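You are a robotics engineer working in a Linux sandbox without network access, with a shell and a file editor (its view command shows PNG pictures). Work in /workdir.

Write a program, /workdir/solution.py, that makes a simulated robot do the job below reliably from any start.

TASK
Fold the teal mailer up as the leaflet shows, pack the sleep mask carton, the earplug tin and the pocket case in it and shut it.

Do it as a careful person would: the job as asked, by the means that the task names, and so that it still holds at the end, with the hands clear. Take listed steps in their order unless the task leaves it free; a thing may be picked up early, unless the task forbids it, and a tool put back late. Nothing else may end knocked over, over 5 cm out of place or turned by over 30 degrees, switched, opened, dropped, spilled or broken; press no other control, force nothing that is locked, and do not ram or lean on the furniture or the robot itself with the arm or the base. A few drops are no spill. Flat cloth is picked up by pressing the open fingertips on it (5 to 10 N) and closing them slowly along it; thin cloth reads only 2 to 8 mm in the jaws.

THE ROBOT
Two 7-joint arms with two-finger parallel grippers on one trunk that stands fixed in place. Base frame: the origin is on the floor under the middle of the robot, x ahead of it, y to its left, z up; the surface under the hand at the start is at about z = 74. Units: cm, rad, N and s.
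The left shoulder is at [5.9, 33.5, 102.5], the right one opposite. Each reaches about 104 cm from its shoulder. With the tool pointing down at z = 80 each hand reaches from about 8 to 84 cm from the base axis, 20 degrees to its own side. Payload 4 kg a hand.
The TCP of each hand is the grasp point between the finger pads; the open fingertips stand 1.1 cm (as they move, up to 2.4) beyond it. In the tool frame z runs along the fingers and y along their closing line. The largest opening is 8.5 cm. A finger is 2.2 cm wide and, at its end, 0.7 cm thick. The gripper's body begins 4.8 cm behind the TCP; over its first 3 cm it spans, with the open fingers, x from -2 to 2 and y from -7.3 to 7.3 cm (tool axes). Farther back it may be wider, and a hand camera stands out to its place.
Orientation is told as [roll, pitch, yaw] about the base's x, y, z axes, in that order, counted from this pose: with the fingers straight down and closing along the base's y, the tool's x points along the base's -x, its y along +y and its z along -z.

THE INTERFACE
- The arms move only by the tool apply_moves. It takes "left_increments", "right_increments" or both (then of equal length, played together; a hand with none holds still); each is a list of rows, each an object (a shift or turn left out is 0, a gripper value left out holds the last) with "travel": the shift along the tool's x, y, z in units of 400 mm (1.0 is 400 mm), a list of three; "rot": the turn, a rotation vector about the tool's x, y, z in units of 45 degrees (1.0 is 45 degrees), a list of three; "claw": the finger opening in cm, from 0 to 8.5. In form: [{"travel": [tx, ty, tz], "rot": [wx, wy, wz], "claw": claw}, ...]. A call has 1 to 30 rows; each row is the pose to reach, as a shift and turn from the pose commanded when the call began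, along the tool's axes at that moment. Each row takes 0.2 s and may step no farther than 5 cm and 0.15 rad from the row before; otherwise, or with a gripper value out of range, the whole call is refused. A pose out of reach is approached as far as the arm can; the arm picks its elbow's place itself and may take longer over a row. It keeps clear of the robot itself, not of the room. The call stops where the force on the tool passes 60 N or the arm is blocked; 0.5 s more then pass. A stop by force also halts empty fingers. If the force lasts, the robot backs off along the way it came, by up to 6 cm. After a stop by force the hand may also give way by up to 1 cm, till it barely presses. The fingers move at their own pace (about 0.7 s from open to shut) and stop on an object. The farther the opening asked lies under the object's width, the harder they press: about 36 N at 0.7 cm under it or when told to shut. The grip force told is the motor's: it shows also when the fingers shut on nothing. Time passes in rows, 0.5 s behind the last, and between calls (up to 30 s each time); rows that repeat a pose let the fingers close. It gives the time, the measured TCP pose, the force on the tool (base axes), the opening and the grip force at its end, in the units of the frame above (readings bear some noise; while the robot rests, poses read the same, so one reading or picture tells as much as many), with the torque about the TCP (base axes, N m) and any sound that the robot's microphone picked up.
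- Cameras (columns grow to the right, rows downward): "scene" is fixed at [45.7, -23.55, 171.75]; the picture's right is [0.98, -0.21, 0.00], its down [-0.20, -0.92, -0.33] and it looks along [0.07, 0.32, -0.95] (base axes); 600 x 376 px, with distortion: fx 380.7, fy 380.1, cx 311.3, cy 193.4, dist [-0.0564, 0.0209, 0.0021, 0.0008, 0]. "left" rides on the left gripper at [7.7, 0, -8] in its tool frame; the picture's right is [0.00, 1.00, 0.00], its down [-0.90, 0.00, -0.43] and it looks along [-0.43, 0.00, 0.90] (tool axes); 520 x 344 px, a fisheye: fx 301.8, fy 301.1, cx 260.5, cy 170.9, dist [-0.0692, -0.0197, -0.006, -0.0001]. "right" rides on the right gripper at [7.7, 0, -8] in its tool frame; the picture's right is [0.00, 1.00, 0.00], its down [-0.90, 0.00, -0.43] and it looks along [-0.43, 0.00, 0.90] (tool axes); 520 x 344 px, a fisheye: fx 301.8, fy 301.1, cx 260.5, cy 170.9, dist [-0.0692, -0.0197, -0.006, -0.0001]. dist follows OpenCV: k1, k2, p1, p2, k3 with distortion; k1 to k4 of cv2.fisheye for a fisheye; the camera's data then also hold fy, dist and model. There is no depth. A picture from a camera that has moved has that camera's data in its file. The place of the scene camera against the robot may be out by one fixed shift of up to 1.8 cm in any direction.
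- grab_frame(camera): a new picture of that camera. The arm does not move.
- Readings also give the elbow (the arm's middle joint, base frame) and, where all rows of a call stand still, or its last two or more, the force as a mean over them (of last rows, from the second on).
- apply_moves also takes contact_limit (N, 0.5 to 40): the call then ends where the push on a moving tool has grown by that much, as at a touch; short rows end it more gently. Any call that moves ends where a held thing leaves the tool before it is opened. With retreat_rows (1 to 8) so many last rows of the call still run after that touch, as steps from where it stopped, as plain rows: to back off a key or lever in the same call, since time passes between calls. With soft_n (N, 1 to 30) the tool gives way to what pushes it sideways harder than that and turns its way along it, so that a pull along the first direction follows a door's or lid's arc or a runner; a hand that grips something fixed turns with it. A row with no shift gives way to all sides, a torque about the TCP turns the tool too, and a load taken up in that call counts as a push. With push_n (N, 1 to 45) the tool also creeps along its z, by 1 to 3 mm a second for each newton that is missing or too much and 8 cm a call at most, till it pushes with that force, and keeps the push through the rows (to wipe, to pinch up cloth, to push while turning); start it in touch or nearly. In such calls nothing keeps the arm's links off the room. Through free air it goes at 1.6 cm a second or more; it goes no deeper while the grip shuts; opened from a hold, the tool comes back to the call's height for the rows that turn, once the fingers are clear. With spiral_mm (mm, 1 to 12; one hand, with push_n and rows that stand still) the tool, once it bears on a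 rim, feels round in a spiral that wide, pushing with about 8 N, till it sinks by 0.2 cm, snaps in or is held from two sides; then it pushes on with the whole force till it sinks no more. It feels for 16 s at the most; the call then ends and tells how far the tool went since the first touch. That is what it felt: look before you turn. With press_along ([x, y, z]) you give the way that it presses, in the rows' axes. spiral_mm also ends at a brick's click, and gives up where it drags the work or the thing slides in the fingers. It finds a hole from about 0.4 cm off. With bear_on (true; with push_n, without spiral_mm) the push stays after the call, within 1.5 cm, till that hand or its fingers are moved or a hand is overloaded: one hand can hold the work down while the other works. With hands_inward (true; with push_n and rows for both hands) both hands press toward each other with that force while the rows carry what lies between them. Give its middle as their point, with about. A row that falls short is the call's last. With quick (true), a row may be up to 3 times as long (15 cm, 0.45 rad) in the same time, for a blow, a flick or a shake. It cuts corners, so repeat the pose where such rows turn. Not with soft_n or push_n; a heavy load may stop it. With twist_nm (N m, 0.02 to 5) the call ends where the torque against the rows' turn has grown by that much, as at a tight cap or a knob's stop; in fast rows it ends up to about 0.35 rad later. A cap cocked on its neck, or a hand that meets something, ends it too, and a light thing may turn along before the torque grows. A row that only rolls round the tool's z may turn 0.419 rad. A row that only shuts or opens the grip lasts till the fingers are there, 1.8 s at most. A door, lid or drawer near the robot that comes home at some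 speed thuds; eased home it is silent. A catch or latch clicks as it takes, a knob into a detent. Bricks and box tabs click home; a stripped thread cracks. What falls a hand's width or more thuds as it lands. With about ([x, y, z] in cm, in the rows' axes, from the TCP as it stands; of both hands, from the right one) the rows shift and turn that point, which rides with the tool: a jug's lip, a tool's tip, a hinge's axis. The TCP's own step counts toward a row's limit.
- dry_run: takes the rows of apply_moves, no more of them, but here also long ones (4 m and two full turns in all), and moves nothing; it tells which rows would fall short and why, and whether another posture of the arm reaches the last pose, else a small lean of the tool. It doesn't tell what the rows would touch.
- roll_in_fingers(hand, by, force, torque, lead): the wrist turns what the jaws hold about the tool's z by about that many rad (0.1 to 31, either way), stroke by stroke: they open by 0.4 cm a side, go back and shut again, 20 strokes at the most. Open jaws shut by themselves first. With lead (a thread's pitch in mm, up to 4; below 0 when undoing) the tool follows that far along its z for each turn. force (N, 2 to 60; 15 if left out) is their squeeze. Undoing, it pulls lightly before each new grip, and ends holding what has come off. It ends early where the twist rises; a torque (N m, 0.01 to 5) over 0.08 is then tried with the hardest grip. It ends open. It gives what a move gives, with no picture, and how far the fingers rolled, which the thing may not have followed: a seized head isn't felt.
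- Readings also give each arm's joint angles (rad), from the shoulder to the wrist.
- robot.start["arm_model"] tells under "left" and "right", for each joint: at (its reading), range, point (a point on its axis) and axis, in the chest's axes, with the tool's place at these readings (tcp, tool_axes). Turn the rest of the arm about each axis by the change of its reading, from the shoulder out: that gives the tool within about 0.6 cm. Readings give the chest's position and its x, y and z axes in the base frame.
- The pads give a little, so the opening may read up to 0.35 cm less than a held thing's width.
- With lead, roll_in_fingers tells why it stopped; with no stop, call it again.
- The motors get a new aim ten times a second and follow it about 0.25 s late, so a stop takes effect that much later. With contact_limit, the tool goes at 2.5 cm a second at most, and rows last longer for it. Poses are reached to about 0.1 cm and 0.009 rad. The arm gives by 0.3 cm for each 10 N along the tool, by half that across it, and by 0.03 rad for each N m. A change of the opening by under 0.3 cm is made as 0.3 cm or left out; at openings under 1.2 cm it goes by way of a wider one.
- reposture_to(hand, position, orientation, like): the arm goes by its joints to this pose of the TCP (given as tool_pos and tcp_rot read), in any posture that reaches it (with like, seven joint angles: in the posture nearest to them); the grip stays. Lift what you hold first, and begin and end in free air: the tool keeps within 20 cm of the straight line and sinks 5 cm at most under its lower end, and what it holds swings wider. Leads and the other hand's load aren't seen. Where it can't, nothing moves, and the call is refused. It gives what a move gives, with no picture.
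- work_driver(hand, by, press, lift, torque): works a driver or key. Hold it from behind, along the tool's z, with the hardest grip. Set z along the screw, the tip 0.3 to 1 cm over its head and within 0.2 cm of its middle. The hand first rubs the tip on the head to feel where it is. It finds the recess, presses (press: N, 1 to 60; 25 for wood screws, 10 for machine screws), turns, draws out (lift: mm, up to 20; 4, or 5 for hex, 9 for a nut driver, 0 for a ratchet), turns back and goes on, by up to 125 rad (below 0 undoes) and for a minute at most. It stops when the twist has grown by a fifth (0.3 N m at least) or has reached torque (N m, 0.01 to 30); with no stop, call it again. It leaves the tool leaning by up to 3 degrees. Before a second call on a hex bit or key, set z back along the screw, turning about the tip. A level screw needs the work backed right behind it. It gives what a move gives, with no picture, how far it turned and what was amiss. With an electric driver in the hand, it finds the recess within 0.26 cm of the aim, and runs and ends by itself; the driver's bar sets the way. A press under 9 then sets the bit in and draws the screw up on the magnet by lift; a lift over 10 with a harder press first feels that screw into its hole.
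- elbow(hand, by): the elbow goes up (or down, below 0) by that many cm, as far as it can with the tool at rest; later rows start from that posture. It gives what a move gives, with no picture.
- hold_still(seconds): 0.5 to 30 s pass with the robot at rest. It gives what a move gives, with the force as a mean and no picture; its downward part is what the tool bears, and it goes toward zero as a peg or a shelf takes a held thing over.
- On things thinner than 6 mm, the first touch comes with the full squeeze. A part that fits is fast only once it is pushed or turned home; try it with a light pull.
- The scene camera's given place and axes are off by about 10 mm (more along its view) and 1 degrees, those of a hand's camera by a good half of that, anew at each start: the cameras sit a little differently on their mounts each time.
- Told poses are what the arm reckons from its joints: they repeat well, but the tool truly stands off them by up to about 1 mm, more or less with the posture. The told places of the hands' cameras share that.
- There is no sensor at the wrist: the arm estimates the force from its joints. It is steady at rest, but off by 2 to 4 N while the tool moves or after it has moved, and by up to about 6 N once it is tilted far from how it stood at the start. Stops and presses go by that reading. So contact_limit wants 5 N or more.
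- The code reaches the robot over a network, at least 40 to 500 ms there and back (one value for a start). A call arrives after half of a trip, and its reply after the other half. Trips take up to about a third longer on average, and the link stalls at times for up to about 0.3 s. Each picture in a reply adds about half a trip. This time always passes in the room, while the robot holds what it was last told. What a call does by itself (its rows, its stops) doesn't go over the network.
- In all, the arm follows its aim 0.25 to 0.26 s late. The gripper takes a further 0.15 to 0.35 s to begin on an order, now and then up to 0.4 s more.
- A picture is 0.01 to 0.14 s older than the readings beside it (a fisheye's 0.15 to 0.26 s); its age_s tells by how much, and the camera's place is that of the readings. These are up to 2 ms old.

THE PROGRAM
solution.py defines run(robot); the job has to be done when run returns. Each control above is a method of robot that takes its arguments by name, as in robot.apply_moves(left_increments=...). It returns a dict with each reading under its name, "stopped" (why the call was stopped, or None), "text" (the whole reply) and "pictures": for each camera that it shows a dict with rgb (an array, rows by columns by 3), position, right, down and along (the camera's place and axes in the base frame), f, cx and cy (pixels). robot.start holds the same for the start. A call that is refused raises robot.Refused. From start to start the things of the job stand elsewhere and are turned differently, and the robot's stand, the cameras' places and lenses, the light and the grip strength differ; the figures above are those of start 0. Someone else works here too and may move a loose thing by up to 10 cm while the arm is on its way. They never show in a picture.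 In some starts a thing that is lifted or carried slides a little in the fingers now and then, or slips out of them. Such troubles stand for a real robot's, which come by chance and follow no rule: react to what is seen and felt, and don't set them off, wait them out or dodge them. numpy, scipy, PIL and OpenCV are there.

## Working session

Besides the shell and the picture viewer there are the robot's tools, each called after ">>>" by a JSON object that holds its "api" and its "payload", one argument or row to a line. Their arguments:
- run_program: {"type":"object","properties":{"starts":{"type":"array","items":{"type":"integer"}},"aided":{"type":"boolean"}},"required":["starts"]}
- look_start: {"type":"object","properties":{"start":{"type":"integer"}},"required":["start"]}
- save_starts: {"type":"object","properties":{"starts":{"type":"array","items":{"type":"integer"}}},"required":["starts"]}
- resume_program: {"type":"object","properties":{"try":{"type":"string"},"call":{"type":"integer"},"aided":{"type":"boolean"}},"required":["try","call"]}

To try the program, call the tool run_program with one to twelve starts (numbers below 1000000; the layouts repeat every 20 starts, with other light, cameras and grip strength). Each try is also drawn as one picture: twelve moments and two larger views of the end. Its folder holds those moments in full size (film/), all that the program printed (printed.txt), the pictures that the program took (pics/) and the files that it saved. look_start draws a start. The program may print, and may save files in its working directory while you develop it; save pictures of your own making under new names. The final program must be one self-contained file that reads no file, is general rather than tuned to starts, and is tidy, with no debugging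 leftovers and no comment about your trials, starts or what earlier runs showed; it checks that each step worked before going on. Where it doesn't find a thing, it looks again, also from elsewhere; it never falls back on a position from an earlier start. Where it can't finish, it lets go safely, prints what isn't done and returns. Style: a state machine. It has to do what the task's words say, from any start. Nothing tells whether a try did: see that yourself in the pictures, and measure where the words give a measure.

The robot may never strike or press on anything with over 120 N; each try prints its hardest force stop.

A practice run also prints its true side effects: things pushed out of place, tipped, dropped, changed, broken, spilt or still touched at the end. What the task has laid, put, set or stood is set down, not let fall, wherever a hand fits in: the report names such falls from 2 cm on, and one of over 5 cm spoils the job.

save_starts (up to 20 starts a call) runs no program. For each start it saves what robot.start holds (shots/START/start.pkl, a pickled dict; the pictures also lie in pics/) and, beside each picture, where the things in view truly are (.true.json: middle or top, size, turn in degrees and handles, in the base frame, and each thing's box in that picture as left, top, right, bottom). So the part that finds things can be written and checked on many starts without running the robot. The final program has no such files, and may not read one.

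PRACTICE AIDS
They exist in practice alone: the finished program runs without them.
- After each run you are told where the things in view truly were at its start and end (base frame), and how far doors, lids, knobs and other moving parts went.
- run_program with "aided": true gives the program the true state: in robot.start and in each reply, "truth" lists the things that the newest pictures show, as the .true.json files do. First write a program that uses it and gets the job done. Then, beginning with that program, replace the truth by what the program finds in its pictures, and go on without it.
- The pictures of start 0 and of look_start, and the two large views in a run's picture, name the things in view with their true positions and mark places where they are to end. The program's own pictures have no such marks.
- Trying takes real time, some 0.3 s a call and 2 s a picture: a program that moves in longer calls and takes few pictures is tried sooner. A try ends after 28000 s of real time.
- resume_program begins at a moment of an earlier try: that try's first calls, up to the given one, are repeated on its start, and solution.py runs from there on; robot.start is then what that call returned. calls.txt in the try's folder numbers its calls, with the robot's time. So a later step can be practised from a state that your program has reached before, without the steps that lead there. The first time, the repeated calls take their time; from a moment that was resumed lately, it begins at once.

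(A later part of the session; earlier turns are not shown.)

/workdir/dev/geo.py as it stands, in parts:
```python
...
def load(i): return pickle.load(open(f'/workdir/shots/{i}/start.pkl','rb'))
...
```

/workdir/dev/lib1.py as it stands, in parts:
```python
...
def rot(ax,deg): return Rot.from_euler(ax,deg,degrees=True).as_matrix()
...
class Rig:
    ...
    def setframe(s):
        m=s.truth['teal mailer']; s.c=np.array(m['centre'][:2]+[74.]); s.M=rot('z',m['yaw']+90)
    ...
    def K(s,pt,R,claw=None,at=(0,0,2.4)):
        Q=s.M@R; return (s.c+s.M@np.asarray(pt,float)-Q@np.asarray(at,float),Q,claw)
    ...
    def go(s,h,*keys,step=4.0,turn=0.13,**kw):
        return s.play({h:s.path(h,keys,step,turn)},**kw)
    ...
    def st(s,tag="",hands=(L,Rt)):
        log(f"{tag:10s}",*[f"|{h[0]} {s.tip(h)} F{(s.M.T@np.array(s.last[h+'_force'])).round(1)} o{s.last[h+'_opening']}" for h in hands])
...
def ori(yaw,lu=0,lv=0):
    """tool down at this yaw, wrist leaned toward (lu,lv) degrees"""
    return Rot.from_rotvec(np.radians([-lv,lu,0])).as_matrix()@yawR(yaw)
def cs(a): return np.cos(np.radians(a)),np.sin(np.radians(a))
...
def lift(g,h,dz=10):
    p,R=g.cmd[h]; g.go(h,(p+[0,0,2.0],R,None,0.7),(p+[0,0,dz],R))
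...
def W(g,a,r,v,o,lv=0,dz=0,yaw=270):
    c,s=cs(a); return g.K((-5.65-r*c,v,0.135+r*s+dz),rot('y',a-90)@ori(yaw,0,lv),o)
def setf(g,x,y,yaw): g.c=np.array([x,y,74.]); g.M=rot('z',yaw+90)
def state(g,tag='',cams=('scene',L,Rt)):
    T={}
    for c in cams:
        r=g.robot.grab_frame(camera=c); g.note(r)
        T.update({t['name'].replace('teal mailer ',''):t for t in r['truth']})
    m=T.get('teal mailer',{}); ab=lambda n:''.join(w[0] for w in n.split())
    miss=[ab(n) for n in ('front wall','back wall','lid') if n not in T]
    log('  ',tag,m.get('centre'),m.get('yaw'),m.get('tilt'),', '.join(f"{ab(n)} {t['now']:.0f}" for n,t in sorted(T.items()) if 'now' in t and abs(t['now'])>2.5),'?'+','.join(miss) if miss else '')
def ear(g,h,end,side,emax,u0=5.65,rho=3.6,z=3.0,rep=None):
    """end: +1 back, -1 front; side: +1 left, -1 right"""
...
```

```bash
cd /workdir; cat dev/exp.py; cat dev/lg; cat dev/kin.py; cat dev/geo.py; cat dev/mont.py
```

```text
def main(robot):
    g=Rig(robot); setf(g,48.4,14.1,-94); K=g.K
    nudge(g,Rt,-1)
    roll_side(g,Rt,-1)
#!/bin/bash
cd /workdir; for D in $(ls -d runs/* | tail -${1:-1}); do echo $D; cat $D/log.txt; tail -${2:-5} $D/printed.txt 2>/dev/null | cut -c1-250; done; date
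import numpy as np
from scipy.spatial.transform import Rotation as Rot
from geo import load
def rodr(a,t):
    K=np.array([[0,-a[2],a[1]],[a[2],0,-a[0]],[-a[1],a[0],0]]); return np.eye(3)+np.sin(t)*K+(1-np.cos(t))*K@K
class Arm:
    def __init__(s,m,chest):
        s.at=np.array(m['at']); s.lim=np.array(m['range']); s.pt=np.array(m['point'])+chest
        s.ax=np.array(m['axis']); s.ax/=np.linalg.norm(s.ax,axis=1)[:,None]; s.tcp=np.array(m['tcp'])+chest; s.R=np.array(m['tool_axes']).T
    def fk(s,q):
        R=np.eye(3); t=np.zeros(3); P=[];A=[]
        for i in range(7):
            P.append(R@s.pt[i]+t); A.append(R@s.ax[i])
            Q=rodr(s.ax[i],q[i]-s.at[i]); t=t+R@(s.pt[i]-Q@s.pt[i]); R=R@Q
        return R@s.tcp+t,R@s.R,np.array(P),np.array(A)
    def ik(s,p,R,q0,n=60,pref=None,clip=True):
        q=np.array(q0,float)
        for k in range(n):
            t,Q,P,A=s.fk(q)
            e=np.r_[(p-t)/30,Rot.from_matrix(R@Q.T).as_rotvec()]
            J=np.vstack([np.cross(A,t-P).T/30,A.T])
            Ji=J.T@np.linalg.inv(J@J.T+1e-4*np.eye(6)); d=Ji@e
            if pref is not None: d+=(np.eye(7)-Ji@J)@(pref(q))*(k<n-8)
            elif np.linalg.norm(e)<1e-4: break
            q+=d*min(1,0.4/max(abs(d).max(),1e-9))
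            if clip: q=np.clip(q,s.lim[:,0],s.lim[:,1])
        t,Q,P,A=s.fk(q)
        return q,np.linalg.norm(p-t)+30*Rot.from_matrix(R@Q.T).magnitude(),P
S=load(0); ARM={h:Arm(S['arm_model'][h],np.array(S['chest position'])) for h in ('left','right')}
import numpy as np, cv2, pickle, json
def rays(p, uv):
    uv=np.asarray(uv,float).reshape(-1,1,2)
    K=np.array([[p['f'],0,p['cx']],[0,p.get('fy',p['f']),p['cy']],[0,0,1.]])
    D=np.array(p['dist'],float)
    n=(cv2.fisheye.undistortPoints(uv,K,D) if p['model']=='fisheye' else cv2.undistortPoints(uv,K,D)).reshape(-1,2)
    return n[:,:1]*np.array(p['right'])+n[:,1:]*np.array(p['down'])+np.array(p['along'])
def onplane(p,uv,z):
    d=rays(p,uv); o=np.array(p['position'])
    return o+d*((z-o[2])/d[:,2])[:,None]
def project(p,P):
    P=np.asarray(P,float).reshape(-1,3)-np.array(p['position'])
    c=np.stack([P@np.array(p['right']),P@np.array(p['down']),P@np.array(p['along'])],1)
    k=p['dist']
    if p['model']=='fisheye':
        r=np.hypot(c[:,0],c[:,1])+1e-9; t=np.arctan2(r,c[:,2])
        td=t*(1+k[0]*t**2+k[1]*t**4+k[2]*t**6+k[3]*t**8)
        x=c[:,0]/r*td; y=c[:,1]/r*td
    else:
        a=c[:,0]/c[:,2]; b=c[:,1]/c[:,2]; r2=a*a+b*b
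        s=1+k[0]*r2+k[1]*r2**2+k[4]*r2**3
        x=a*s+2*k[2]*a*b+k[3]*(r2+2*a*a); y=b*s+k[2]*(r2+2*b*b)+2*k[3]*a*b
    return np.stack([x*p['f']+p['cx'],y*p.get('fy',p['f'])+p['cy']],1)
def load(i): return pickle.load(open(f'/workdir/shots/{i}/start.pkl','rb'))
def truth(i,c='scene'): return {x['name']:x for x in json.load(open(f'/workdir/shots/{i}/pics/000_{c}.true.json'))['things']}
def loadpic(path):
    p=json.load(open(path.replace('.png','.json'))); p['rgb']=cv2.imread(path)[:,:,::-1].copy(); return p
import sys,cv2,numpy as np,os
# mont.py out cols scale files...
out,cols,sc=sys.argv[1],int(sys.argv[2]),float(sys.argv[3])
ims=[]
for f in sys.argv[4:]:
    im=cv2.imread(f); im=cv2.resize(im,None,fx=sc,fy=sc,interpolation=cv2.INTER_CUBIC if sc>1 else cv2.INTER_AREA)
    g=np.percentile(im,97); im=np.clip((im/ max(g,60))**0.8*235,0,255).astype(np.uint8)
    cv2.putText(im,os.path.basename(f)[:-4],(4,14),0,0.5,(0,255,255),1); ims.append(im)
H=max(i.shape[0] for i in ims); W=max(i.shape[1] for i in ims)
ims=[cv2.copyMakeBorder(i,0,H-i.shape[0],0,W-i.shape[1],0) for i in ims]
while len(ims)%cols: ims.append(np.zeros_like(ims[0]))
cv2.imwrite(out,np.vstack([np.hstack(ims[i:i+cols]) for i in range(0,len(ims),cols)]))
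```

```bash
cd /workdir; dev/lg 3; ls runs/025_start11/pics | head -80; cat runs/025_start11/printed.txt | tail -30
```

```text
runs/023_start11
    [47.8, 13.8, 74.2] -96.0 0 bw 66, fw 73, lbe -4, rbe -4, rlw 13 ?l
pinch      |l [-5.22  4.15  3.02] F[-0.7 -2.   0.3] o0.27
    [48.4, 14.0, 74.2] -94.0 0 bw 68, fw 90, lbe -4, rbe -4, rlw 12 ?l
e 45       |r [  4.11 -11.55   2.91] F[-0.9 -0.9 -1.3] o0.0
    [48.4, 14.1, 74.2] -94.0 0 bw 78, fw 90, rbe 47, rlw 12 ?l
e 90       |r [ 2.44 -9.01  2.97] F[ 0.1 -0.8 -0.3] o0.0
    [48.4, 14.1, 74.2] -94.0 0 bw 82, fw 90, rbe 90, rlw 12 ?l
e 125      |r [ 2.6  -7.05  2.96] F[-2.1 -0.3 -0.3] o0.0
    [48.5, 14.1, 74.2] -94.0 0 bw 81, fw 90, rbe 120, rlw 12 ?l
e 165      |r [ 4.21 -5.18  2.98] F[-4.6 -0.1  0.2] o0.0
    [48.5, 14.2, 74.2] -93.0 0 bw 70, fw 89, rbe 150, rlw 12 
   rest [48.4, 14.1, 74.2] -94.0 0 bw 70, fw 90, rbe 80, rlw 12 ?l
e 45       |r [ -3.72 -11.61   3.02] F[-5.2  0.5 -1.8] o0.0
    [48.5, 14.2, 74.2] -93.0 0 bw 70, fw 90, lbe -4, rbe 80, rfe 38 ?l
e 90       |r [-2.04 -9.06  3.01] F[-4.5 -0.2 -0.2] o0.0
    [48.5, 14.1, 74.2] -93.0 0 bw 70, fw 90, rbe 80, rfe 88, rlw 12 ?l
e 125      |r [-2.18 -7.12  3.  ] F[-2.7 -1.1  0.4] o0.0
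    [48.4, 14.1, 74.2] -94.0 0 bw 70, fw 90, rbe 80, rfe 123, rlw 12 ?l
e 160      |r [-3.59 -5.41  2.98] F[ 0.9 -0.7  1.3] o0.0
    [48.4, 14.0, 74.2] -94.0 0 bw 70, fw 90, lbe -4, rbe 80, rfe 164 ?l
   rest [48.4, 14.0, 74.2] -94.0 0 bw 70, fw 90, lbe -4, rbe 80, rfe 87 ?l
   under [48.4, 14.6, 75.8] -94.0 7 bw 71, fw 89, lbe -4, low 3, lwt 4, rbe 80, rfe 87, row 3 ?l
   down [48.4, 14.1, 74.2] -93.0 1 bw 71, fw 90, lbe -4, rbe 79, rfe 87, riw 5, row 20, rwt 6 ?l
   60 [48.4, 14.1, 74.2] -94.0 0 bw 71, fw 90, rbe 79, rfe 87, riw 5, rlw 12, row 56, rwt 6 ?l
   102 [48.4, 14.1, 74.2] -94.0 0 bw 71, fw 90, rbe 91, rfe 90, riw 10, rlw 12, row 90, rwt 11 ?l
   rest [48.4, 14.1, 74.2] -94.0 0 bw 71, fw 90, lbe -4, rfe 87 ?l
   up [48.4, 14.1, 74.2] -94.0 0 bw 71, fw 90, rbe 86, rfe 89, riw 3, rlw 12, row 82, rwt 4 ?l
8.2 10.6   |r [  0.   -11.01  10.18] F[-3.1 -1.2  1. ] o4.98
    [48.4, 14.2, 74.2] -94.0 1 bw 71, fw 90, rbe 91, rfe 90, riw 9, rlw 12, row 90, rwt 10 ?l
6.5 9.8    |r [ 0.03 -9.35  9.49] F[-3.  -0.8  1.6] o4.98
    [48.4, 14.2, 74.2] -93.0 1 fw 90, rbe 92, rfe 90, riw 13, rlw 12, row 90, rwt 26 ?bw
5.2 8.4    |r [ 0.02 -7.97  8.1 ] F[-2.7 -1.9  4.3] o5.02
    [48.4, 14.1, 74.2] -93.0 1 fw 90, rbe 97, rfe 90, riw 13, rlw 12, row 90, rwt 51 ?bw
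4.7 6.7    |r [ 0.   -7.49  6.48] F[-1.4 -0.6  4.6] o5.05
    [48.4, 14.1, 74.2] -93.0 1 bw 71, fw 90, rbe 100, rfe 90, riw 30, rlw 12, row 90, rwt 62 
4.7 5      |r [ 0.02 -7.32  4.93] F[-0.5 -0.3  5.7] o5.17
    [48.4, 14.1, 74.2] -93.0 1 bw 71, fw 90, rbe 95, rfe 90, riw 72, rlw 12, row 90, rwt 48 ?l
4.7 3.5    |r [ 0.03 -7.09  3.52] F[-1.8  4.2  7. ] o5.43
    [48.4, 14.0, 74.2] -94.0 0 bw 71, fw 90, rbe 89, rfe 89, riw 92, rlw 12, row 88, rwt 41 ?l
o 3        |r [-0.03 -7.04  3.29] F[-1.9  8.9 16.7] o4.86
    [48.4, 13.9, 74.2] -94.0 1 bw 71, fw 90, rbe 89, rfe 90, riw 106, rlw 12, row 89, rwt 33 ?l
o 1.8      |r [-0.04 -7.13  3.3 ] F[-2.7 12.4 14. ] o4.83
    [48.4, 13.8, 74.2] -94.0 1 bw 71, fw 90, rbe 89, rfe 90, riw 107, rlw 12, row 89, rwt 32 ?l
o 0        |r [-0.04 -7.21  3.31] F[-3.4 13.5 13.5] o4.79
    [48.4, 13.8, 74.2] -94.0 0 bw 71, fw 90, rbe 89, rfe 90, riw 108, rlw 12, row 89, rwt 32 ?l
   ! ['stopped in row 4 (right hand): the held thing left the tool; the commanded pose is now the measured one']
   open [48.4, 14.1, 74.2] -94.0 0 bw 72, fw 89, rbe 80, rfe 87, riw 63, rlw 12, row 52, rwt 31 
runs/024_start11
    [48.5, 14.3, 74.1] -94.0 0 fw 74, lbe -4, rbe 80, rfe 87, rlw 12, row 45 ?bw,l
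pinch      |r [-5.6  -4.54  3.01] F[-4.2  1.5  2.6] o0.27
    [48.5, 14.3, 74.2] -94.0 0 bw 71, fw 90, rbe 79, rfe 87, rlw 12, row 45 ?l
    [48.6, 14.3, 74.2] -95.0 0 bw 68, fw 90, lbe 156, rbe 80, rfe 87, row 43 ?l
   rest [48.5, 14.4, 74.2] -94.0 0 fw 90, lbe 81, rbe 80, rfe 87, row 43 ?bw,l
    [48.4, 14.4, 74.2] -94.0 0 fw 90, lbe 81, lfe 162, rbe 80, rfe 87, row 43 ?bw,l
   rest [48.5, 14.4, 74.2] -94.0 0 fw 90, lbe 81, lfe 85, rbe 79, rfe 87, row 43 ?bw,l
    [48.6, 14.3, 74.1] -94.0 0 bw 72, lbe 81, lfe 85 ?fw
touch      |l [0.22 8.6  5.42] F[-0.2 -2.3  7.9] o7.18
    [48.6, 14.3, 74.2] -94.0 0 bw 78, fw 80, lbe 80, lfe 84 
drawn      |l [-0.42  8.77  4.82] F[-2.  -1.   6.2] o3.69
    [49.3, 14.3, 74.1] -94.0 0 bw 87, fw 92, lbe 80, lfe 83 
   up [49.5, 17.1, 74.1] -94.0 0 bw 83, fw 90, lbe 81, lfe 133, riw 4, rlw 12, rwt 4 
8.2 10.6   |r [ -0.01 -11.04  10.25] F[-2.  -1.6  1.1] o5.02
    [49.5, 17.1, 74.1] -94.0 0 bw 82, fw 90, lbe 81, lfe 133, rbe 88, riw 3, rlw 12, row 82, rwt 4 ?l
6.5 9.8    |r [ 0.04 -9.4   9.47] F[-3.  -0.5  3.1] o5.02
    [49.5, 17.1, 74.2] -94.0 0 bw 82, fw 90, lbe 81, lfe 133, rbe 90, rfe 90, riw 3, rlw 12, row 90, rwt 4 ?l
5.2 8.4    |r [ 0.07 -8.01  8.17] F[-2.3 -2.4  4.5] o5.02
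    [49.2, 18.0, 74.1] -91.0 0 bw 82, fw 90, lbe 81, lfe 133, rbe 90, rfe 90, riw 10, rlw 12, row 90, rwt 11 ?l
4.7 6.7    |r [ 0.   -7.58  6.36] F[-1.  -0.5  1.2] o5.02
    [49.9, 29.9, 74.1] -95.0 0 bw 82, fw 74, lbe 81, lfe 85, rbe 80, rfe 87, rlw 12, row 49 
4.7 5      |r [ 0.02 -7.63  4.62] F[-1.3  2.   3.1] o5.02
    [49.9, 29.9, 74.1] -95.0 0 bw 82, fw 74, lbe 81, lfe 85, rbe 80, rfe 87, rlw 12, row 49 
4.7 3.5    |r [ 0.05 -7.55  3.18] F[ 0.6 -0.1  1.4] o5.02
    [50.0, 30.1, 74.1] -95.0 0 bw 82, fw 74, lbe 81, lfe 85, rbe 80, rfe 87, rlw 12, row 49 
o 3        |r [ 0.02 -8.02  2.14] F[0.6 0.6 0.6] o3.0
    [50.0, 30.1, 74.1] -95.0 0 bw 82, fw 74, lbe 81, lfe 85, rbe 80, rfe 87, rlw 12, row 49 
o 1.8      |r [ 0.01 -8.33  2.25] F[1.4 0.5 0.1] o1.79
    [50.0, 30.1, 74.1] -95.0 0 bw 82, fw 74, lbe 81, lfe 85, rbe 80, rfe 87, rlw 12, row 49 
o 0        |r [ 0.02 -8.46  2.24] F[1.2 1.  0. ] o0.0
    [50.0, 30.1, 74.1] -95.0 0 bw 82, fw 74, lbe 81, lfe 85, rbe 80, rfe 87, rlw 12, row 49 
   open [50.0, 30.1, 74.1] -95.0 0 bw 82, fw 74, lbe 81, lfe 85, rbe 80, rfe 87, rlw 12, row 49 
runs/025_start11
   nudge [48.4, 14.1, 74.5] -94.0 3 bw 92, fw 92, rbe 88, rfe 88, rlw 22, row 43 
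   nudged [48.4, 14.1, 74.2] -94.0 1 bw 83, fw 90, lbe -4, rfe 87, rlw 13 ?l
   up [48.4, 14.1, 74.2] -94.0 1 bw 79, fw 90, lbe -4, rbe 87, rfe 89, riw 3, rlw 13, row 82, rwt 4 ?l
8.2 10.6   |r [  0.01 -11.    10.28] F[-3.1 -0.   0. ] o4.98
    [48.4, 14.1, 74.2] -93.0 1 bw 79, fw 90, rbe 90, rfe 90, riw 9, rlw 13, row 90, rwt 11 ?l
6.5 9.8    |r [ 0.01 -9.39  9.45] F[-3.  -1.8  1.1] o4.98
    [48.4, 14.1, 74.2] -93.0 0 fw 90, rbe 90, rfe 90, riw 13, rlw 13, row 90, rwt 28 ?bw
5.2 8.4    |r [ 0.01 -8.01  8.16] F[-0.8 -0.4  4.5] o5.05
    [48.5, 14.2, 74.2] -94.0 0 bw 79, fw 90, rbe 92, rfe 90, riw 20, rlw 13, row 90, rwt 45 
4.7 6.7    |r [-0.02 -7.49  6.45] F[-1.5 -2.1  5.7] o5.05
    [48.5, 14.1, 74.2] -94.0 0 bw 80, fw 90, rbe 94, rfe 90, riw 25, rlw 13, row 90, rwt 66 
4.7 5      |r [ 0.01 -7.43  4.82] F[-2.3  1.3  5.8] o5.05
    [48.4, 14.1, 74.2] -94.0 1 bw 80, fw 90, rbe 94, rfe 90, riw 45, rlw 13, row 90, rwt 73 
4.7 3.5    |r [-0.05 -7.46  3.22] F[-0.9  0.   4.2] o5.02
    [48.4, 14.1, 74.2] -94.0 0 bw 80, fw 90, rbe 92, rfe 90, riw 64, rlw 13, row 89, rwt 72 
o 3        |r [-0.04 -7.96  2.22] F[-2.2  0.2  0.7] o3.04
    [48.4, 14.0, 74.2] -94.0 0 bw 81, fw 90, rbe 89, rfe 89, riw 89, rlw 13, row 89, rwt 70 ?l
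o 1.8      |r [-0.06 -8.26  2.12] F[-0.4  1.2 -1. ] o1.86
    [48.4, 14.0, 74.2] -94.0 1 bw 81, fw 89, rbe 90, rfe 90, riw 104, rlw 13, row 89, rwt 67 ?l
o 0        |r [ 0.04 -8.48  2.15] F[-0.5 -1.2  0.2] o0.91
    [48.4, 14.1, 74.2] -94.0 0 bw 82, fw 89, rbe 90, rfe 90, riw 114, rlw 13, row 90, rwt 66 ?l
   open [48.4, 14.1, 74.2] -94.0 0 bw 81, fw 89, rbe 80, rfe 87, riw 62, rlw 13, row 52, rwt 39 
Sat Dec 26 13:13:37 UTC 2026
182_right.json
182_right.png
185_scene.json
185_scene.png
186_left.json
186_left.png
187_right.json
187_right.png
190_scene.json
190_scene.png
191_left.json
191_left.png
192_right.json
192_right.png
195_scene.json
195_scene.png
196_left.json
196_left.png
197_right.json
197_right.png
199_scene.json
199_scene.png
200_right.json
200_right.png
202_scene.json
202_scene.png
203_right.json
203_right.png
205_scene.json
205_scene.png
206_right.json
206_right.png
208_scene.json
208_scene.png
209_right.json
209_right.png
211_scene.json
211_scene.png
212_right.json
212_right.png
214_scene.json
214_scene.png
215_right.json
215_right.png
217_scene.json
217_scene.png
218_right.json
218_right.png
220_scene.json
220_scene.png
221_right.json
221_right.png
223_scene.json
223_scene.png
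224_right.json
224_right.png
226_scene.json
226_scene.png
227_left.json
227_left.png
228_right.json
228_right.png
```

View /workdir/runs/025_start11/film.png

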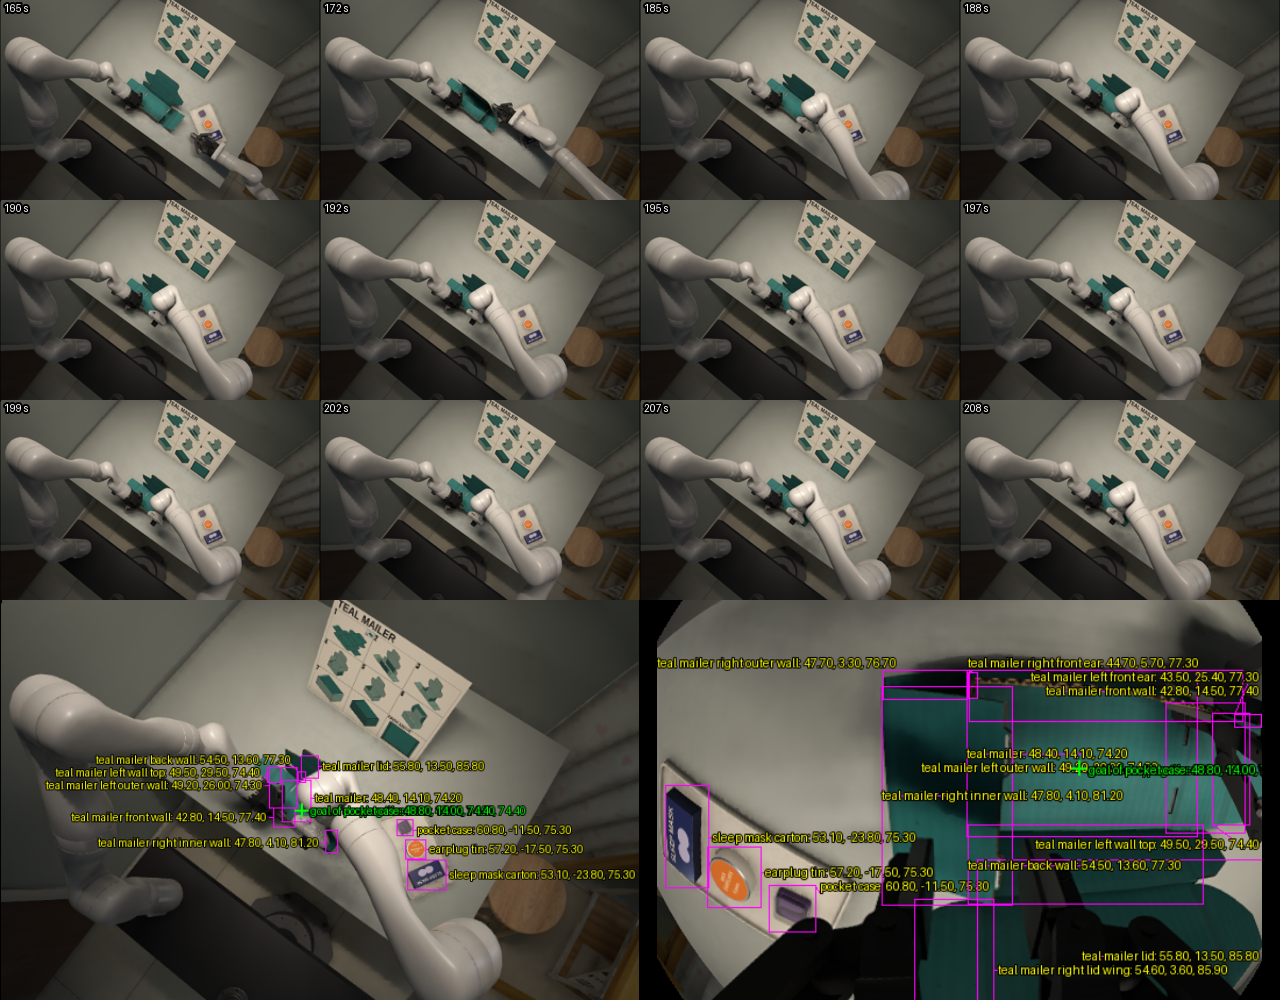

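```bash
cd /workdir; ls runs/020_start11; cat runs/018_start11/log.txt | tail -8; cat runs/020_start11/log.txt; cat runs/021_start11/log.txt; sed -n 30,64p runs/020_start11/calls.txt | cut -c1-200
```

```text
calls.txt
film
film.png
log.txt
pics
printed.txt
solution.py
    scene [48.1, 13.7, 74.1] -94.0 0 fw 130
a 137      |l [-3.34  3.98  2.42] F[ 1.3 -3.4  6. ] o0.27
    scene [48.1, 13.7, 74.1] -94.0 0 fw 136, lfe -2, rfe -2
back       |l [-6.39  4.    3.31] F[-1.7 -1.3  5.8] o0.27
    scene [48.3, 13.7, 74.2] -94.0 0 fw 74, lfe -1, rfe -1
up         |l [-6.45  4.1  11.  ] F[-2.4 -1.8 -2.2] o0.27
    scene [48.1, 13.8, 80.5] -94.0 13 fw 62, lfe -1, rfe -1
    right [48.1, 13.8, 80.5] -94.0 13 fw 62, lfe -1, rfe -1
    scene [47.7, 13.6, 91.1] -94.0 29 fw 41, lfe -1, rfe -1
under      |l [-6.65  4.01 22.96] F[-1.3 -2.3 -0.1] o0.27 |r [15.2  -9.46  3.38] F[-3.   0.7 -0.1] o0.0
    scene [47.7, 13.6, 91.1] -94.0 29 fw 41, lfe -1, rfe -1
    scene [48.4, 13.6, 75.6] -93.0 15 fw 84, lfe -1, low 2, rfe -1, rlw 3, row 1
    scene [48.4, 13.7, 75.7] -93.0 13 fw 74, lfe -1, low 1, rfe -1, rlw 3, row 1
pin        |l [-5.6   2.88 -1.06] F[ 2.5  0.4 14.1] o8.63 |r [15.17 -9.51  3.3 ] F[-3.5  1.  -3.7] o0.0
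    scene [48.6, 13.7, 74.3] -93.0 1 bw 19, fw 74, lfe -1, low 1, l 3, rfe -1, rlw 24, row 1
a 55       |r [12.06 -9.54  7.28] F[-0.2 -0.9 -2.9] o0.0
    scene [48.5, 13.6, 74.1] -93.0 0 bw 51, fw 73, lfe -1, low 1, l 4, rfe -1, rlw 27
a 85       |r [ 7.63 -9.53  9.47] F[0.4 0.9 0.6] o0.0
    scene [48.1, 13.6, 74.1] -95.0 0 bw 79, fw 73, lfe -1, low 1, l 4, rfe -1, rlw 22
    scene [48.1, 13.6, 74.1] -95.0 0 bw 39, fw 73, lfe -1, low 1, l 1, rfe -1, rlw 12
pin        |l [ 0.07 18.04 -0.77] F[-6.2 -3.  24.7] o8.55 |r [14.04 -9.56  4.65] F[-2.2  2.5 -1.8] o0.0
    scene [47.9, 13.8, 74.2] -95.0 0 bw 38, lfe -1, l 1, rlw 12
a 100      |r [ 5.13 -9.54  9.69] F[-0.   0.3 -2.2] o0.0
    scene [47.9, 13.9, 75.1] -95.0 4 lfe -1, liw 1, low 2, lwt 1, l 2, rlw 23
a 125      |r [ 1.17 -9.59  8.6 ] F[2.1 2.4 1.6] o0.0
    scene [47.9, 13.9, 75.2] -95.0 5 lbe -1, lfe -1, liw 1, low 2, lwt 2, rfe -1, rlw 25
a 137      |r [-0.44 -9.62  7.45] F[-1.1  1.2  1.1] o0.0
    scene [47.8, 13.9, 75.3] -95.0 5 lbe -2, lfe -1, liw 1, low 2, lwt 2, rfe -1, rlw 26
a 145      |r [-1.3  -9.61  6.54] F[-0.1  0.5  2.4] o0.0
    scene [47.7, 13.9, 75.2] -96.0 5 lbe -3, lfe -1, liw 1, low 2, lwt 2, rbe -1, rfe -1, rlw 29
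    scene [47.7, 13.8, 74.2] -96.0 0 lbe -1, lfe -1, liw 1, lwt -0, rbe -1, rlw 13
    right [47.7, 13.8, 74.2] -96.0 0 lbe -1, lfe -1, liw 1, lwt -0, rbe -1, rlw 13
   137 [47.8, 13.9, 75.3] -95.0 5 rlw 26 ?fw,bw,l
   slid [47.8, 13.8, 74.2] -96.0 0 bw 132, rlw 13 ?fw
a 143      |r [ 1.7  -4.93  4.84] F[0.6 2.7 3.8] o0.0
    [47.8, 13.8, 74.2] -96.0 0 bw 138, lbe -4, rbe -4, rlw 13 ?fw
a 149      |r [ 1.47 -4.91  4.61] F[2.8 2.9 5.7] o0.0
    [47.8, 13.8, 74.1] -96.0 0 bw 141, lbe -10, rbe -10, rlw 13 ?fw
a 154      |r [ 1.24 -4.91  4.35] F[2.3 2.4 8.4] o0.0
    [47.8, 13.8, 74.1] -96.0 0 bw 144, lbe -17, rbe -17, rlw 13 ?fw
   rest [47.8, 13.8, 74.2] -96.0 0 lbe -4, rbe -4, rlw 13 ?fw,bw,l
30 44.5 s grab_frame
31 46.5 s apply_moves
32 46.7 s grab_frame
33 50.2 s apply_moves
34 50.5 s grab_frame
35 51.9 s apply_moves
36 52.2 s grab_frame
37 52.6 s grab_frame
38 56.7 s apply_moves
39 57.0 s grab_frame
40 58.8 s apply_moves
41 59.1 s grab_frame
42 62.1 s apply_moves
43 62.3 s grab_frame
44 65.7 s apply_moves
45 65.9 s grab_frame
46 68.4 s apply_moves
47 68.7 s grab_frame
48 70.4 s apply_moves
49 70.7 s grab_frame
50 72.4 s apply_moves
51 72.6 s grab_frame
52 74.5 s apply_moves
53 74.8 s grab_frame
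54 77.7 s apply_moves
55 79.5 s apply_moves
56 79.7 s grab_frame
57 82.0 s apply_moves
58 82.3 s grab_frame
59 84.6 s apply_moves
60 84.8 s grab_frame
61 87.2 s apply_moves
62 87.4 s grab_frame
63 89.8 s apply_moves
64 90.0 s grab_frame
```

```bash
cd /workdir; for r in 017 018 019 020 021; do echo "--- $r"; sed -n '/^def main/,$p' runs/${r}_start11/solution.py; done; python3 - <<'E'
import json,glob
T={}
for f in sorted(glob.glob('/workdir/runs/025_start11/pics/*.true.json'))[:1]: print(f)
t=json.load(open('/workdir/shots/11/pics/000_scene.true.json'))['things']
for x in t: print({k:v for k,v in x.items() if k!='box'})
E
```

```text
--- 017
def main(robot):
    g=Rig(robot); g.setframe(); K=g.K
    RP=rot('y',15)@rot('z',180)@R0
    op=(0,0,1.1)
    g.both([K((0,5,18),rot('z',90)@R0,8.5,op),K((4.3,-1,12),RP,8.5,op)],[K((-14.5,-10,14),R0,8.5)]); 
    g.go(L,K((4.4,0,1.5),RP,8.5,op))
    g.go(L,K((4.4,0,0.6),RP,None,op),K((3.5,0,-0.7),RP,None,op),step=0.4); g.st(f'pin')
    walk(g,Rt,(-5.65,0),(-1,0),6.25)
--- 018
def main(robot):
    g=Rig(robot); g.setframe(); K=g.K
    g.both([K((0,5,18),ori(90),0),K((3,3,14),ori(180,20,10),0)],[K((-14.5,-10,14),R0,8.5)]); 
    pin(g,L,2.5,2,ori(180,20,10),1.4,pre=(-0.6,0))
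    walk(g,Rt,118)
    g.go(Rt,K((-10,-25,16),R0,0))
    lift(g,L,12); g.pic(L); g.setframe()
    # pinch
    def W(a,r,v,o,lv=0):
        c,s=cs(a); return K((-5.65-r*c,v,0.135+r*s),rot('y',a-90)@ori(270,0,lv),o)
    g.go(L,K((-5,4,14),ori(270),8.5),W(70,10,4,8.5),W(70,3,4,7)); g.pic(L)
    g.go(L,W(70,3,4,0)); g.st('pinch',[L]); g.pic('scene')
    for a in (90,115,130,137):
        a0=a-20
        g.go(L,*[W(x,3,4,0) for x in np.linspace(max(70,a0),a,4)]); g.st(f'a {a}',[L]); g.pic('scene')
    g.go(L,*[W(x,3,4,0) for x in np.linspace(130,75,7)]); g.st(f'back',[L]); g.pic('scene')
    p,R,_=W(75,3,4,0)
    g.go(L,(p+[0,0,8],R)); g.st('up',[L]); g.pic('scene');g.pic(Rt)
--- 019
def main(robot):
    g=Rig(robot); setf(g,48.3,13.7,-94); K=g.K
    RS=ori(-90,0,-65)
    g.both([W(g,70,3,4,None,dz=12)],[K((5,-24,14),ori(-60,0,-30),0),K((15.2,-18,9),RS,0)]); g.pic('scene')
    g.go(Rt,K((15.2,-17,3.4),RS),K((15.2,-9.5,3.4),RS)); g.st('under'); g.pic('scene')
    g.go(L,W(g,70,3,4,None,dz=0.1),step=2); g.pic('scene')
    op=(0,0,1.1)
    g.go(L,W(g,70,3,4,8.5,dz=0.1),K((-6.3,3,3),ori(270,4),8.5,op)); g.pic('scene')
    g.go(L,K((-6.3,3,0.6),ori(270,4),8.5,op),K((-6.3,3,-0.6),ori(270,4),8.5,op),step=0.5); g.st('pin'); g.pic('scene')
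    def B(a,r=9.5):
        c,s=cs(a); return K((5.65+r*c+1.15*s,-9.5,0.135+r*s-1.15*c),RS)
    for a0,a1 in ((30,55),(60,85)):
        g.go(Rt,*[B(a) for a in np.linspace(a0,a1,4)]); g.st(f'a {a1}',[Rt]); g.pic('scene')
    g.go(Rt,*[B(a) for a in np.linspace(75,35,5)]); g.pic('scene')
    R2=ori(270,0,15)
    g.go(L,K((-6.3,3,2),ori(270,4),8.5,op),K((-6.3,3,8),ori(270,4),8.5,op),K((-4,18.5,8),R2,8.5,op),K((0,18.5,5),R2,8.5,op),K((0,18.5,1.5),R2,8.5,op))
    g.go(L,K((0,18.5,0.5),R2,8.5,op),K((0,18.5,-0.7),R2,8.5,op),step=0.5); g.st('pin'); g.pic('scene')
    for a0,a1 in ((40,100),(105,125),(128,137),(139,145)):
        g.go(Rt,*[B(a) for a in np.linspace(a0,a1,7)]); g.st(f'a {a1}',[Rt]); g.pic('scene')
    g.go(Rt,*[B(a) for a in np.linspace(135,55,9)],K((15,-18,8),RS)); g.pic('scene'); g.pic(Rt)
--- 020
def main(robot):
    g=Rig(robot); setf(g,48.3,13.7,-94); K=g.K
    RS=ori(-90,0,-65)
    g.both([W(g,70,3,4,None,dz=20)],[K((5,-24,14),ori(-60,0,-30),0),K((15.2,-18,9),RS,0)]); g.pic('scene')
    g.go(Rt,K((15.2,-17,3.4),RS),K((15.2,-9.5,3.4),RS)); g.st('under'); g.pic('scene')
    g.go(L,W(g,70,3,4,None,dz=0.1),step=2); g.pic('scene')
    op=(0,0,1.1)
    g.go(L,W(g,70,3,4,8.5,dz=0.1),K((-6.3,3,3),ori(270,4),8.5,op)); g.pic('scene')
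    g.go(L,K((-6.3,3,0.6),ori(270,4),8.5,op),K((-6.3,3,-0.6),ori(270,4),8.5,op),step=0.5); g.st('pin'); g.pic('scene')
    def B(a,r=9.5):
        c,s=cs(a); return K((5.65+r*c+1.15*s,-9.5,0.135+r*s-1.15*c),RS)
    for a0,a1 in ((30,55),(60,85)):
        g.go(Rt,*[B(a) for a in np.linspace(a0,a1,4)]); g.st(f'a {a1}',[Rt]); g.pic('scene')
    g.go(Rt,*[B(a) for a in np.linspace(75,35,5)]); g.pic('scene')
    R2=ori(270,0,15)
    g.go(L,K((-6.3,3,2),ori(270,4),8.5,op),K((-6.3,3,8),ori(270,4),8.5,op),K((-4,18.5,8),R2,8.5,op),K((0,18.5,5),R2,8.5,op),K((0,18.5,1.5),R2,8.5,op))
    g.go(L,K((0,18.5,0.5),R2,8.5,op),K((0,18.5,-0.7),R2,8.5,op),step=0.5); g.st('pin'); g.pic('scene')
    for a0,a1 in ((40,100),(105,125),(128,137),(139,145)):
        g.go(Rt,*[B(a) for a in np.linspace(a0,a1,7)]); g.st(f'a {a1}',[Rt]); g.pic('scene')
    g.go(Rt,*[B(a) for a in np.linspace(135,55,9)],K((15,-18,8),RS)); g.pic('scene'); g.pic(Rt)
--- 021
def main(robot):
    g=Rig(robot); setf(g,47.9,13.8,-95); K=g.K
    def B(a,r=9.5,v=-9.5,ln=65):
        c,s=cs(a); return K((5.65+r*c+1.15*s,v,0.135+r*s-1.15*c),ori(-90,0,-ln))
    state(g,'137')
    g.go(Rt,B(135,6,-5,35),step=1.5); state(g,'slid')
    for a in (143,149,154):
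        g.go(Rt,B(a,6,-5,35),step=1); g.st(f'a {a}',[Rt]); state(g)
    g.go(Rt,B(135,6,-5,35),B(135),*[B(a) for a in np.linspace(125,55,8)],K((15,-18,8),ori(-90,0,-65)),step=2); state(g,'rest')
{'name': 'teal mailer', 'centre': [48.5, 13.8, 74.1], 'size': [17.6, 11.3, 0.3], 'yaw': -94.0, 'tilt': 0, 'foot_top_z': [74.0, 74.3]}
{'name': 'sleep mask carton', 'centre': [53.1, -23.8, 75.3], 'size': [9.5, 4.8, 1.8], 'yaw': 148.0, 'tilt': 0, 'foot_top_z': [74.4, 76.2]}
{'name': 'teal mailer inside', 'top': [48.9, 13.8, 74.3], 'size': [13.2, 8.6], 'yaw': -94.0}
{'name': 'earplug tin', 'centre': [57.2, -17.5, 75.3], 'size': [5.3, 5.3, 1.8], 'yaw': 136.0, 'tilt': 0, 'foot_top_z': [74.4, 76.2]}
{'name': 'pocket case', 'centre': [60.8, -11.5, 75.3], 'size': [3.5, 3.5, 1.8], 'yaw': 152.0, 'tilt': 0, 'foot_top_z': [74.4, 76.2]}
{'name': 'teal mailer left outer wall', 'centre': [49.4, 25.8, 74.1], 'moves': 'turns', 'axis': [1.0, -0.07, 0.0], 'pivot': [49.1, 22.6, 74.1], 'now': -0.0, 'shut_open': [90.0, 0.0]}
{'name': 'teal mailer left wall top', 'centre': [49.6, 29.3, 74.1], 'moves': 'turns', 'axis': [1.0, -0.07, 0.0], 'pivot': [49.6, 28.9, 74.1], 'now': 0.0, 'shut_open': [90.0, 0.0]}
{'name': 'teal mailer left back ear', 'centre': [57.9, 24.2, 74.1], 'handles': [[57.7, 26.1, 74.1]], 'moves': 'turns', 'axis': [1.0, -0.07, 0.0], 'pivot': [58.0, 21.6, 74.1], 'now': 0.0, 'shut_open': [90.0, 0.0]}
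{'name': 'teal mailer left front ear', 'centre': [40.6, 25.4, 74.1], 'handles': [[41.2, 27.3, 74.1]], 'moves': 'turns', 'axis': [1.0, -0.07, 0.0], 'pivot': [40.3, 23.0, 74.1], 'now': -0.0, 'shut_open': [90.0, 0.0]}
{'name': 'teal mailer back wall', 'centre': [57.3, 13.2, 74.1], 'moves': 'turns', 'axis': [-0.07, -1.0, 0.0], 'pivot': [54.1, 13.4, 74.1], 'now': -0.0, 'shut_open': [90.0, 0.0]}
{'name': 'order tray', 'centre': [57.0, -17.9, 74.5], 'size': [14.0, 24.0, 1.1], 'yaw': 146.0, 'tilt': 0, 'foot_top_z': [74.0, 75.1]}
{'name': 'teal mailer left inner wall', 'centre': [49.9, 32.7, 74.1], 'handles': [[50.0, 35.0, 74.1]], 'moves': 'turns', 'axis': [1.0, -0.07, 0.0], 'pivot': [49.6, 29.6, 74.1], 'now': 0.0, 'shut_open': [90.0, 0.0]}
{'name': 'teal mailer front wall', 'centre': [39.7, 14.5, 74.1], 'moves': 'turns', 'axis': [0.07, 1.0, 0.0], 'pivot': [42.8, 14.2, 74.1], 'now': 0.0, 'shut_open': [90.0, 0.0]}
{'name': 'teal mailer left lid wing', 'centre': [66.6, 22.5, 74.1], 'handles': [[68.0, 24.7, 74.1]], 'moves': 'turns', 'axis': [1.0, -0.07, 0.0], 'pivot': [66.3, 20.2, 74.1], 'now': 0.0, 'shut_open': [90.0, 0.0]}
{'name': 'teal mailer lid', 'centre': [65.9, 12.5, 74.1], 'moves': 'turns', 'axis': [-0.07, -1.0, 0.0], 'pivot': [60.4, 13.0, 74.1], 'now': -0.0, 'shut_open': [90.0, 0.0]}
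{'name': 'teal mailer right outer wall', 'centre': [47.6, 1.9, 74.1], 'moves': 'turns', 'axis': [-1.0, 0.07, 0.0], 'pivot': [47.8, 5.0, 74.1], 'now': -0.0, 'shut_open': [90.0, 0.0]}
```

```bash
cd /workdir; tail -22 runs/025_start11/calls.txt | tr '\n' ';'
cat > dev/exp.py <<'E'
def main(robot):
    g=Rig(robot); setf(g,48.4,14.1,-94); K=g.K; R=ori(0)
    for z in (1.8,1.4,1.0,0.6):
        g.go(Rt,K((0,-8.48,z),R,0),step=0.2); g.st(f'z {z}',[Rt]); state(g,cams=('scene',Rt))
    g.go(Rt,K((0,-8.48,0.9),R,3)); g.go(Rt,K((0,-8.48,12),R,3)); state(g,'open')
E
cat dev/lib1.py dev/exp.py > solution.py
```

```text
176 193.3 s apply_moves;177 193.5 s grab_frame;178 193.9 s grab_frame;179 195.2 s apply_moves;180 195.5 s grab_frame;181 195.9 s grab_frame;182 197.2 s apply_moves;183 197.4 s grab_frame;184 197.8 s grab_frame;185 199.1 s apply_moves;186 199.4 s grab_frame;187 199.8 s grab_frame;188 201.5 s apply_moves;189 201.8 s grab_frame;190 202.2 s grab_frame;191 203.8 s apply_moves;192 204.0 s grab_frame;193 204.4 s grab_frame;194 206.5 s apply_moves;195 206.8 s grab_frame;196 207.2 s grab_frame;197 207.6 s grab_frame;
```

>>> {"api": "resume_program", "payload": {
  "try": "025_start11",
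  "call": 193,
  "aided": true
}}

```text
start 11: the program ran to its end; ended at 217 s after 17 calls; force stops 0; side effects: order box front is still touched; picture: runs/026_start11/film.png
truly, at the start (base frame, cm): teal mailer middle [48.5, 13.8, 74.1], turned -94.0 degrees; sleep mask carton middle [53.1, -23.8, 75.3], turned 148.0 degrees; teal mailer inside top [48.9, 13.8, 74.3], turned -94.0 degrees; earplug tin middle [57.2, -17.5, 75.3], turned 136.0 degrees; pocket case middle [60.8, -11.5, 75.3], turned 152.0 degrees; teal mailer left outer wall middle [49.4, 25.8, 74.1], turned to -0.0 degrees (shut 90.0, open 0.0); teal mailer left wall top middle [49.6, 29.3, 74.1], turned to 0.0 degrees (shut 90.0, open 0.0); teal mailer left back ear middle [57.9, 24.2, 74.1], turned to 0.0 degrees (shut 90.0, open 0.0); teal mailer left front ear middle [40.6, 25.4, 74.1], turned to -0.0 degrees (shut 90.0, open 0.0); teal mailer back wall middle [57.3, 13.2, 74.1], turned to -0.0 degrees (shut 90.0, open 0.0); order tray middle [57.0, -17.9, 74.5], turned 146.0 degrees; teal mailer left inner wall middle [49.9, 32.7, 74.1], turned to 0.0 degrees (shut 90.0, open 0.0); teal mailer front wall middle [39.7, 14.5, 74.1], turned to 0.0 degrees (shut 90.0, open 0.0); teal mailer left lid wing middle [66.6, 22.5, 74.1], turned to 0.0 degrees (shut 90.0, open 0.0); teal mailer lid middle [65.9, 12.5, 74.1], turned to -0.0 degrees (shut 90.0, open 0.0); teal mailer right outer wall middle [47.6, 1.9, 74.1], turned to -0.0 degrees (shut 90.0, open 0.0)
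truly, at the end (base frame, cm): teal mailer middle [48.4, 14.1, 74.2], turned -94.0 degrees; sleep mask carton middle [53.1, -23.8, 75.3], turned 148.0 degrees; teal mailer inside top [48.8, 14.0, 74.3], turned -94.0 degrees; earplug tin middle [57.2, -17.5, 75.3], turned 136.0 degrees; pocket case middle [60.8, -11.5, 75.3], turned 152.0 degrees; teal mailer front wall middle [42.7, 14.5, 77.3], turned to 89.4 degrees (shut 90.0, open 0.0); teal mailer left front ear middle [43.5, 25.4, 77.2], turned to -1.0 degrees (shut 90.0, open 0.0); teal mailer right inner wall middle [47.8, 4.2, 81.0], turned to 67.4 degrees (shut 90.0, open 0.0); teal mailer right lid wing middle [54.7, 3.6, 85.9], turned to 12.5 degrees (shut 90.0, open 0.0); teal mailer right wall top middle [47.5, 1.4, 79.5], turned to 39.3 degrees (shut 90.0, open 0.0); teal mailer left outer wall middle [49.2, 26.0, 74.2], turned to 0.4 degrees (shut 90.0, open 0.0); teal mailer right back ear middle [51.5, 4.9, 77.5], turned to 79.7 degrees (shut 90.0, open 0.0); teal mailer right front ear middle [44.6, 5.7, 77.2], turned to 86.7 degrees (shut 90.0, open 0.0); teal mailer lid middle [55.9, 13.5, 85.8], turned to 0.6 degrees (shut 90.0, open 0.0); teal mailer right outer wall middle [47.7, 3.3, 76.7], turned to 51.7 degrees (shut 90.0, open 0.0); teal mailer left wall top middle [49.5, 29.5, 74.2], turned to 1.1 degrees (shut 90.0, open 0.0)
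truly, parts that move: teal mailer left outer wall turns from 90 (shut) to 0 (open) degrees: -0 at the start, -0 to 0.6 on the way, 0.4 at the end; teal mailer left wall top turns from 90 (shut) to 0 (open) degrees: 0 at the start, 0 to 1.2 on the way, 1.1 at the end; teal mailer left back ear turns from 90 (shut) to 0 (open) degrees: 0 at the start, -3.6 to 0 on the way, -3.6 at the end; teal mailer left front ear turns from 90 (shut) to 0 (open) degrees: -0 at the start, -1.1 to -0 on the way, -1 at the end; teal mailer back wall turns from 90 (shut) to 0 (open) degrees: -0 at the start, -0 to 92.4 on the way, 80.9 at the end; teal mailer left inner wall turns from 90 (shut) to 0 (open) degrees: 0 at the start, 0 to 0.9 on the way, 0.9 at the end; teal mailer front wall turns from 90 (shut) to 0 (open) degrees: 0 at the start, 0 to 92.4 on the way, 89.4 at the end; teal mailer left lid wing turns from 90 (shut) to 0 (open) degrees: 0 at the start, 0 to 0 on the way, 0 at the end
```

```bash
cd /workdir; dev/lg
```

```text
runs/026_start11
z 1.8      |r [ 0.03 -8.47  2.09] F[-1.1 -1.7  3.1] o0.91
    [48.4, 14.1, 74.2] -94.0 0 bw 82, fw 90, rbe 90, rfe 90, riw 113, rlw 13, row 90, rwt 66 ?l
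z 1.4      |r [ 0.04 -8.45  2.11] F[-3.8 -4.6  9.5] o0.91
    [48.4, 14.1, 74.2] -94.0 1 bw 82, fw 90, rbe 90, rfe 90, riw 113, rlw 13, row 90, rwt 66 ?l
z 1.0      |r [ 0.05 -8.45  2.11] F[-3.9 -5.4 15.9] o0.91
    [48.4, 14.1, 74.2] -94.0 1 bw 82, fw 90, rbe 90, rfe 90, riw 113, rlw 13, row 90, rwt 66 ?l
z 0.6      |r [ 0.06 -8.43  2.11] F[-5.4 -7.5 22.7] o0.91
    [48.4, 14.2, 74.2] -94.0 1 bw 82, fw 90, rbe 90, rfe 90, riw 113, rlw 13, row 90, rwt 67 ?l
   open [48.4, 14.1, 74.2] -94.0 0 bw 81, fw 89, rbe 80, rfe 87, riw 67, rlw 12, row 52, rwt 39 
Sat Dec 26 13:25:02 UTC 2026
```

```bash
cd /workdir; cat >> dev/lib1.py <<'E'
def BW(g,a,side,r=5.5,v=6,lean=None,az=None,off=1.0):
    """finger on the outer face of the back wall"""
    lean=np.interp(a,[60,100,140],[65,55,35]) if lean is None else lean
    az=np.interp(a,[100,140],[40,0]) if az is None else az
    c,s=cs(a); R=rot('z',-side*az)@ori(90*side,0,lean*side)
    return g.K((5.65+r*c+off*s,side*v,0.135+r*s-off*c),R,0)
def nudge(g,h,side,amax=94):
    K=g.K
    g.go(h,K((6,side*24,16),ori(90*side,0,45*side),0),BW(g,50,side,7,18),BW(g,55,side))
    g.go(h,*[BW(g,a,side) for a in (70,85,amax)],step=1.); g.st('nudge',[h]); state(g,'nudge')
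    g.go(h,BW(g,85,side),BW(g,72,side),step=0.4); g.go(h,BW(g,55,side),BW(g,50,side,7,18),K((6,side*24,16),ori(90*side,0,45*side),0)); state(g,'nudged')
def pinch_front(g,h,a=74,lean=25):
    side=1 if h==L else -1; yaw=270*side; v=4.5*side; lv=lean*side
    g.go(h,W(g,a,14,v,5,lv,yaw=yaw),W(g,a,8,v,5,lv,yaw=yaw),W(g,a,3,v,5,lv,yaw=yaw))
    g.go(h,W(g,a,3,v,0,lv,yaw=yaw)); g.go(h,W(g,90,3,v,0,lv,yaw=yaw)); g.st('pinch',[h]); state(g)
def unpinch(g,h,a=76,lean=25):
    side=1 if h==L else -1; yaw=270*side; v=4.5*side; lv=lean*side
    g.go(h,W(g,a,3,v,None,lv,yaw=yaw)); g.go(h,W(g,a,3,v,4,lv,yaw=yaw)); g.go(h,W(g,a,3,v,4,lv,yaw=yaw),W(g,a,13,v,4,lv,yaw=yaw))
E
cat > dev/exp.py <<'E'
def main(robot):
    g=Rig(robot); setf(g,47.8,13.8,-96); K=g.K
    def B(a,r=9.5,v=-9.5,ln=65):
        c,s=cs(a); return K((5.65+r*c+1.15*s,v,0.135+r*s-1.15*c),ori(-90,0,-ln))
    g.go(Rt,B(135,5.7,-3,30),step=1.5)
    for a in (154,162,170,178):
        g.go(Rt,B(a,5.7,-3,30),step=1); g.st(f'a {a}',[Rt]); state(g)
    g.go(Rt,*[BW(g,a,-1) for a in np.linspace(140,90,6)],step=2); g.go(Rt,BW(g,72,-1),step=0.4); g.go(Rt,BW(g,55,-1),BW(g,50,-1,7,18),K((4,-24,18),ori(-120,0,-30))); state(g,'rest')
    lift(g,L,14); state(g,'unpinned'); g.setframe()
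    g.go(Rt,K((-8,-14,20),ori(-200,0,-20)))
    pinch_front(g,Rt)
    g.go(L,K((0,24,16),ori(180,0,30),0),K((6,24,14),ori(90,0,50),0))
    ear(g,L,1,1,168,u0=5.9)
    ear(g,L,-1,1,163)
E
cat dev/lib1.py dev/exp.py > solution.py
```

```text
(no output)
```

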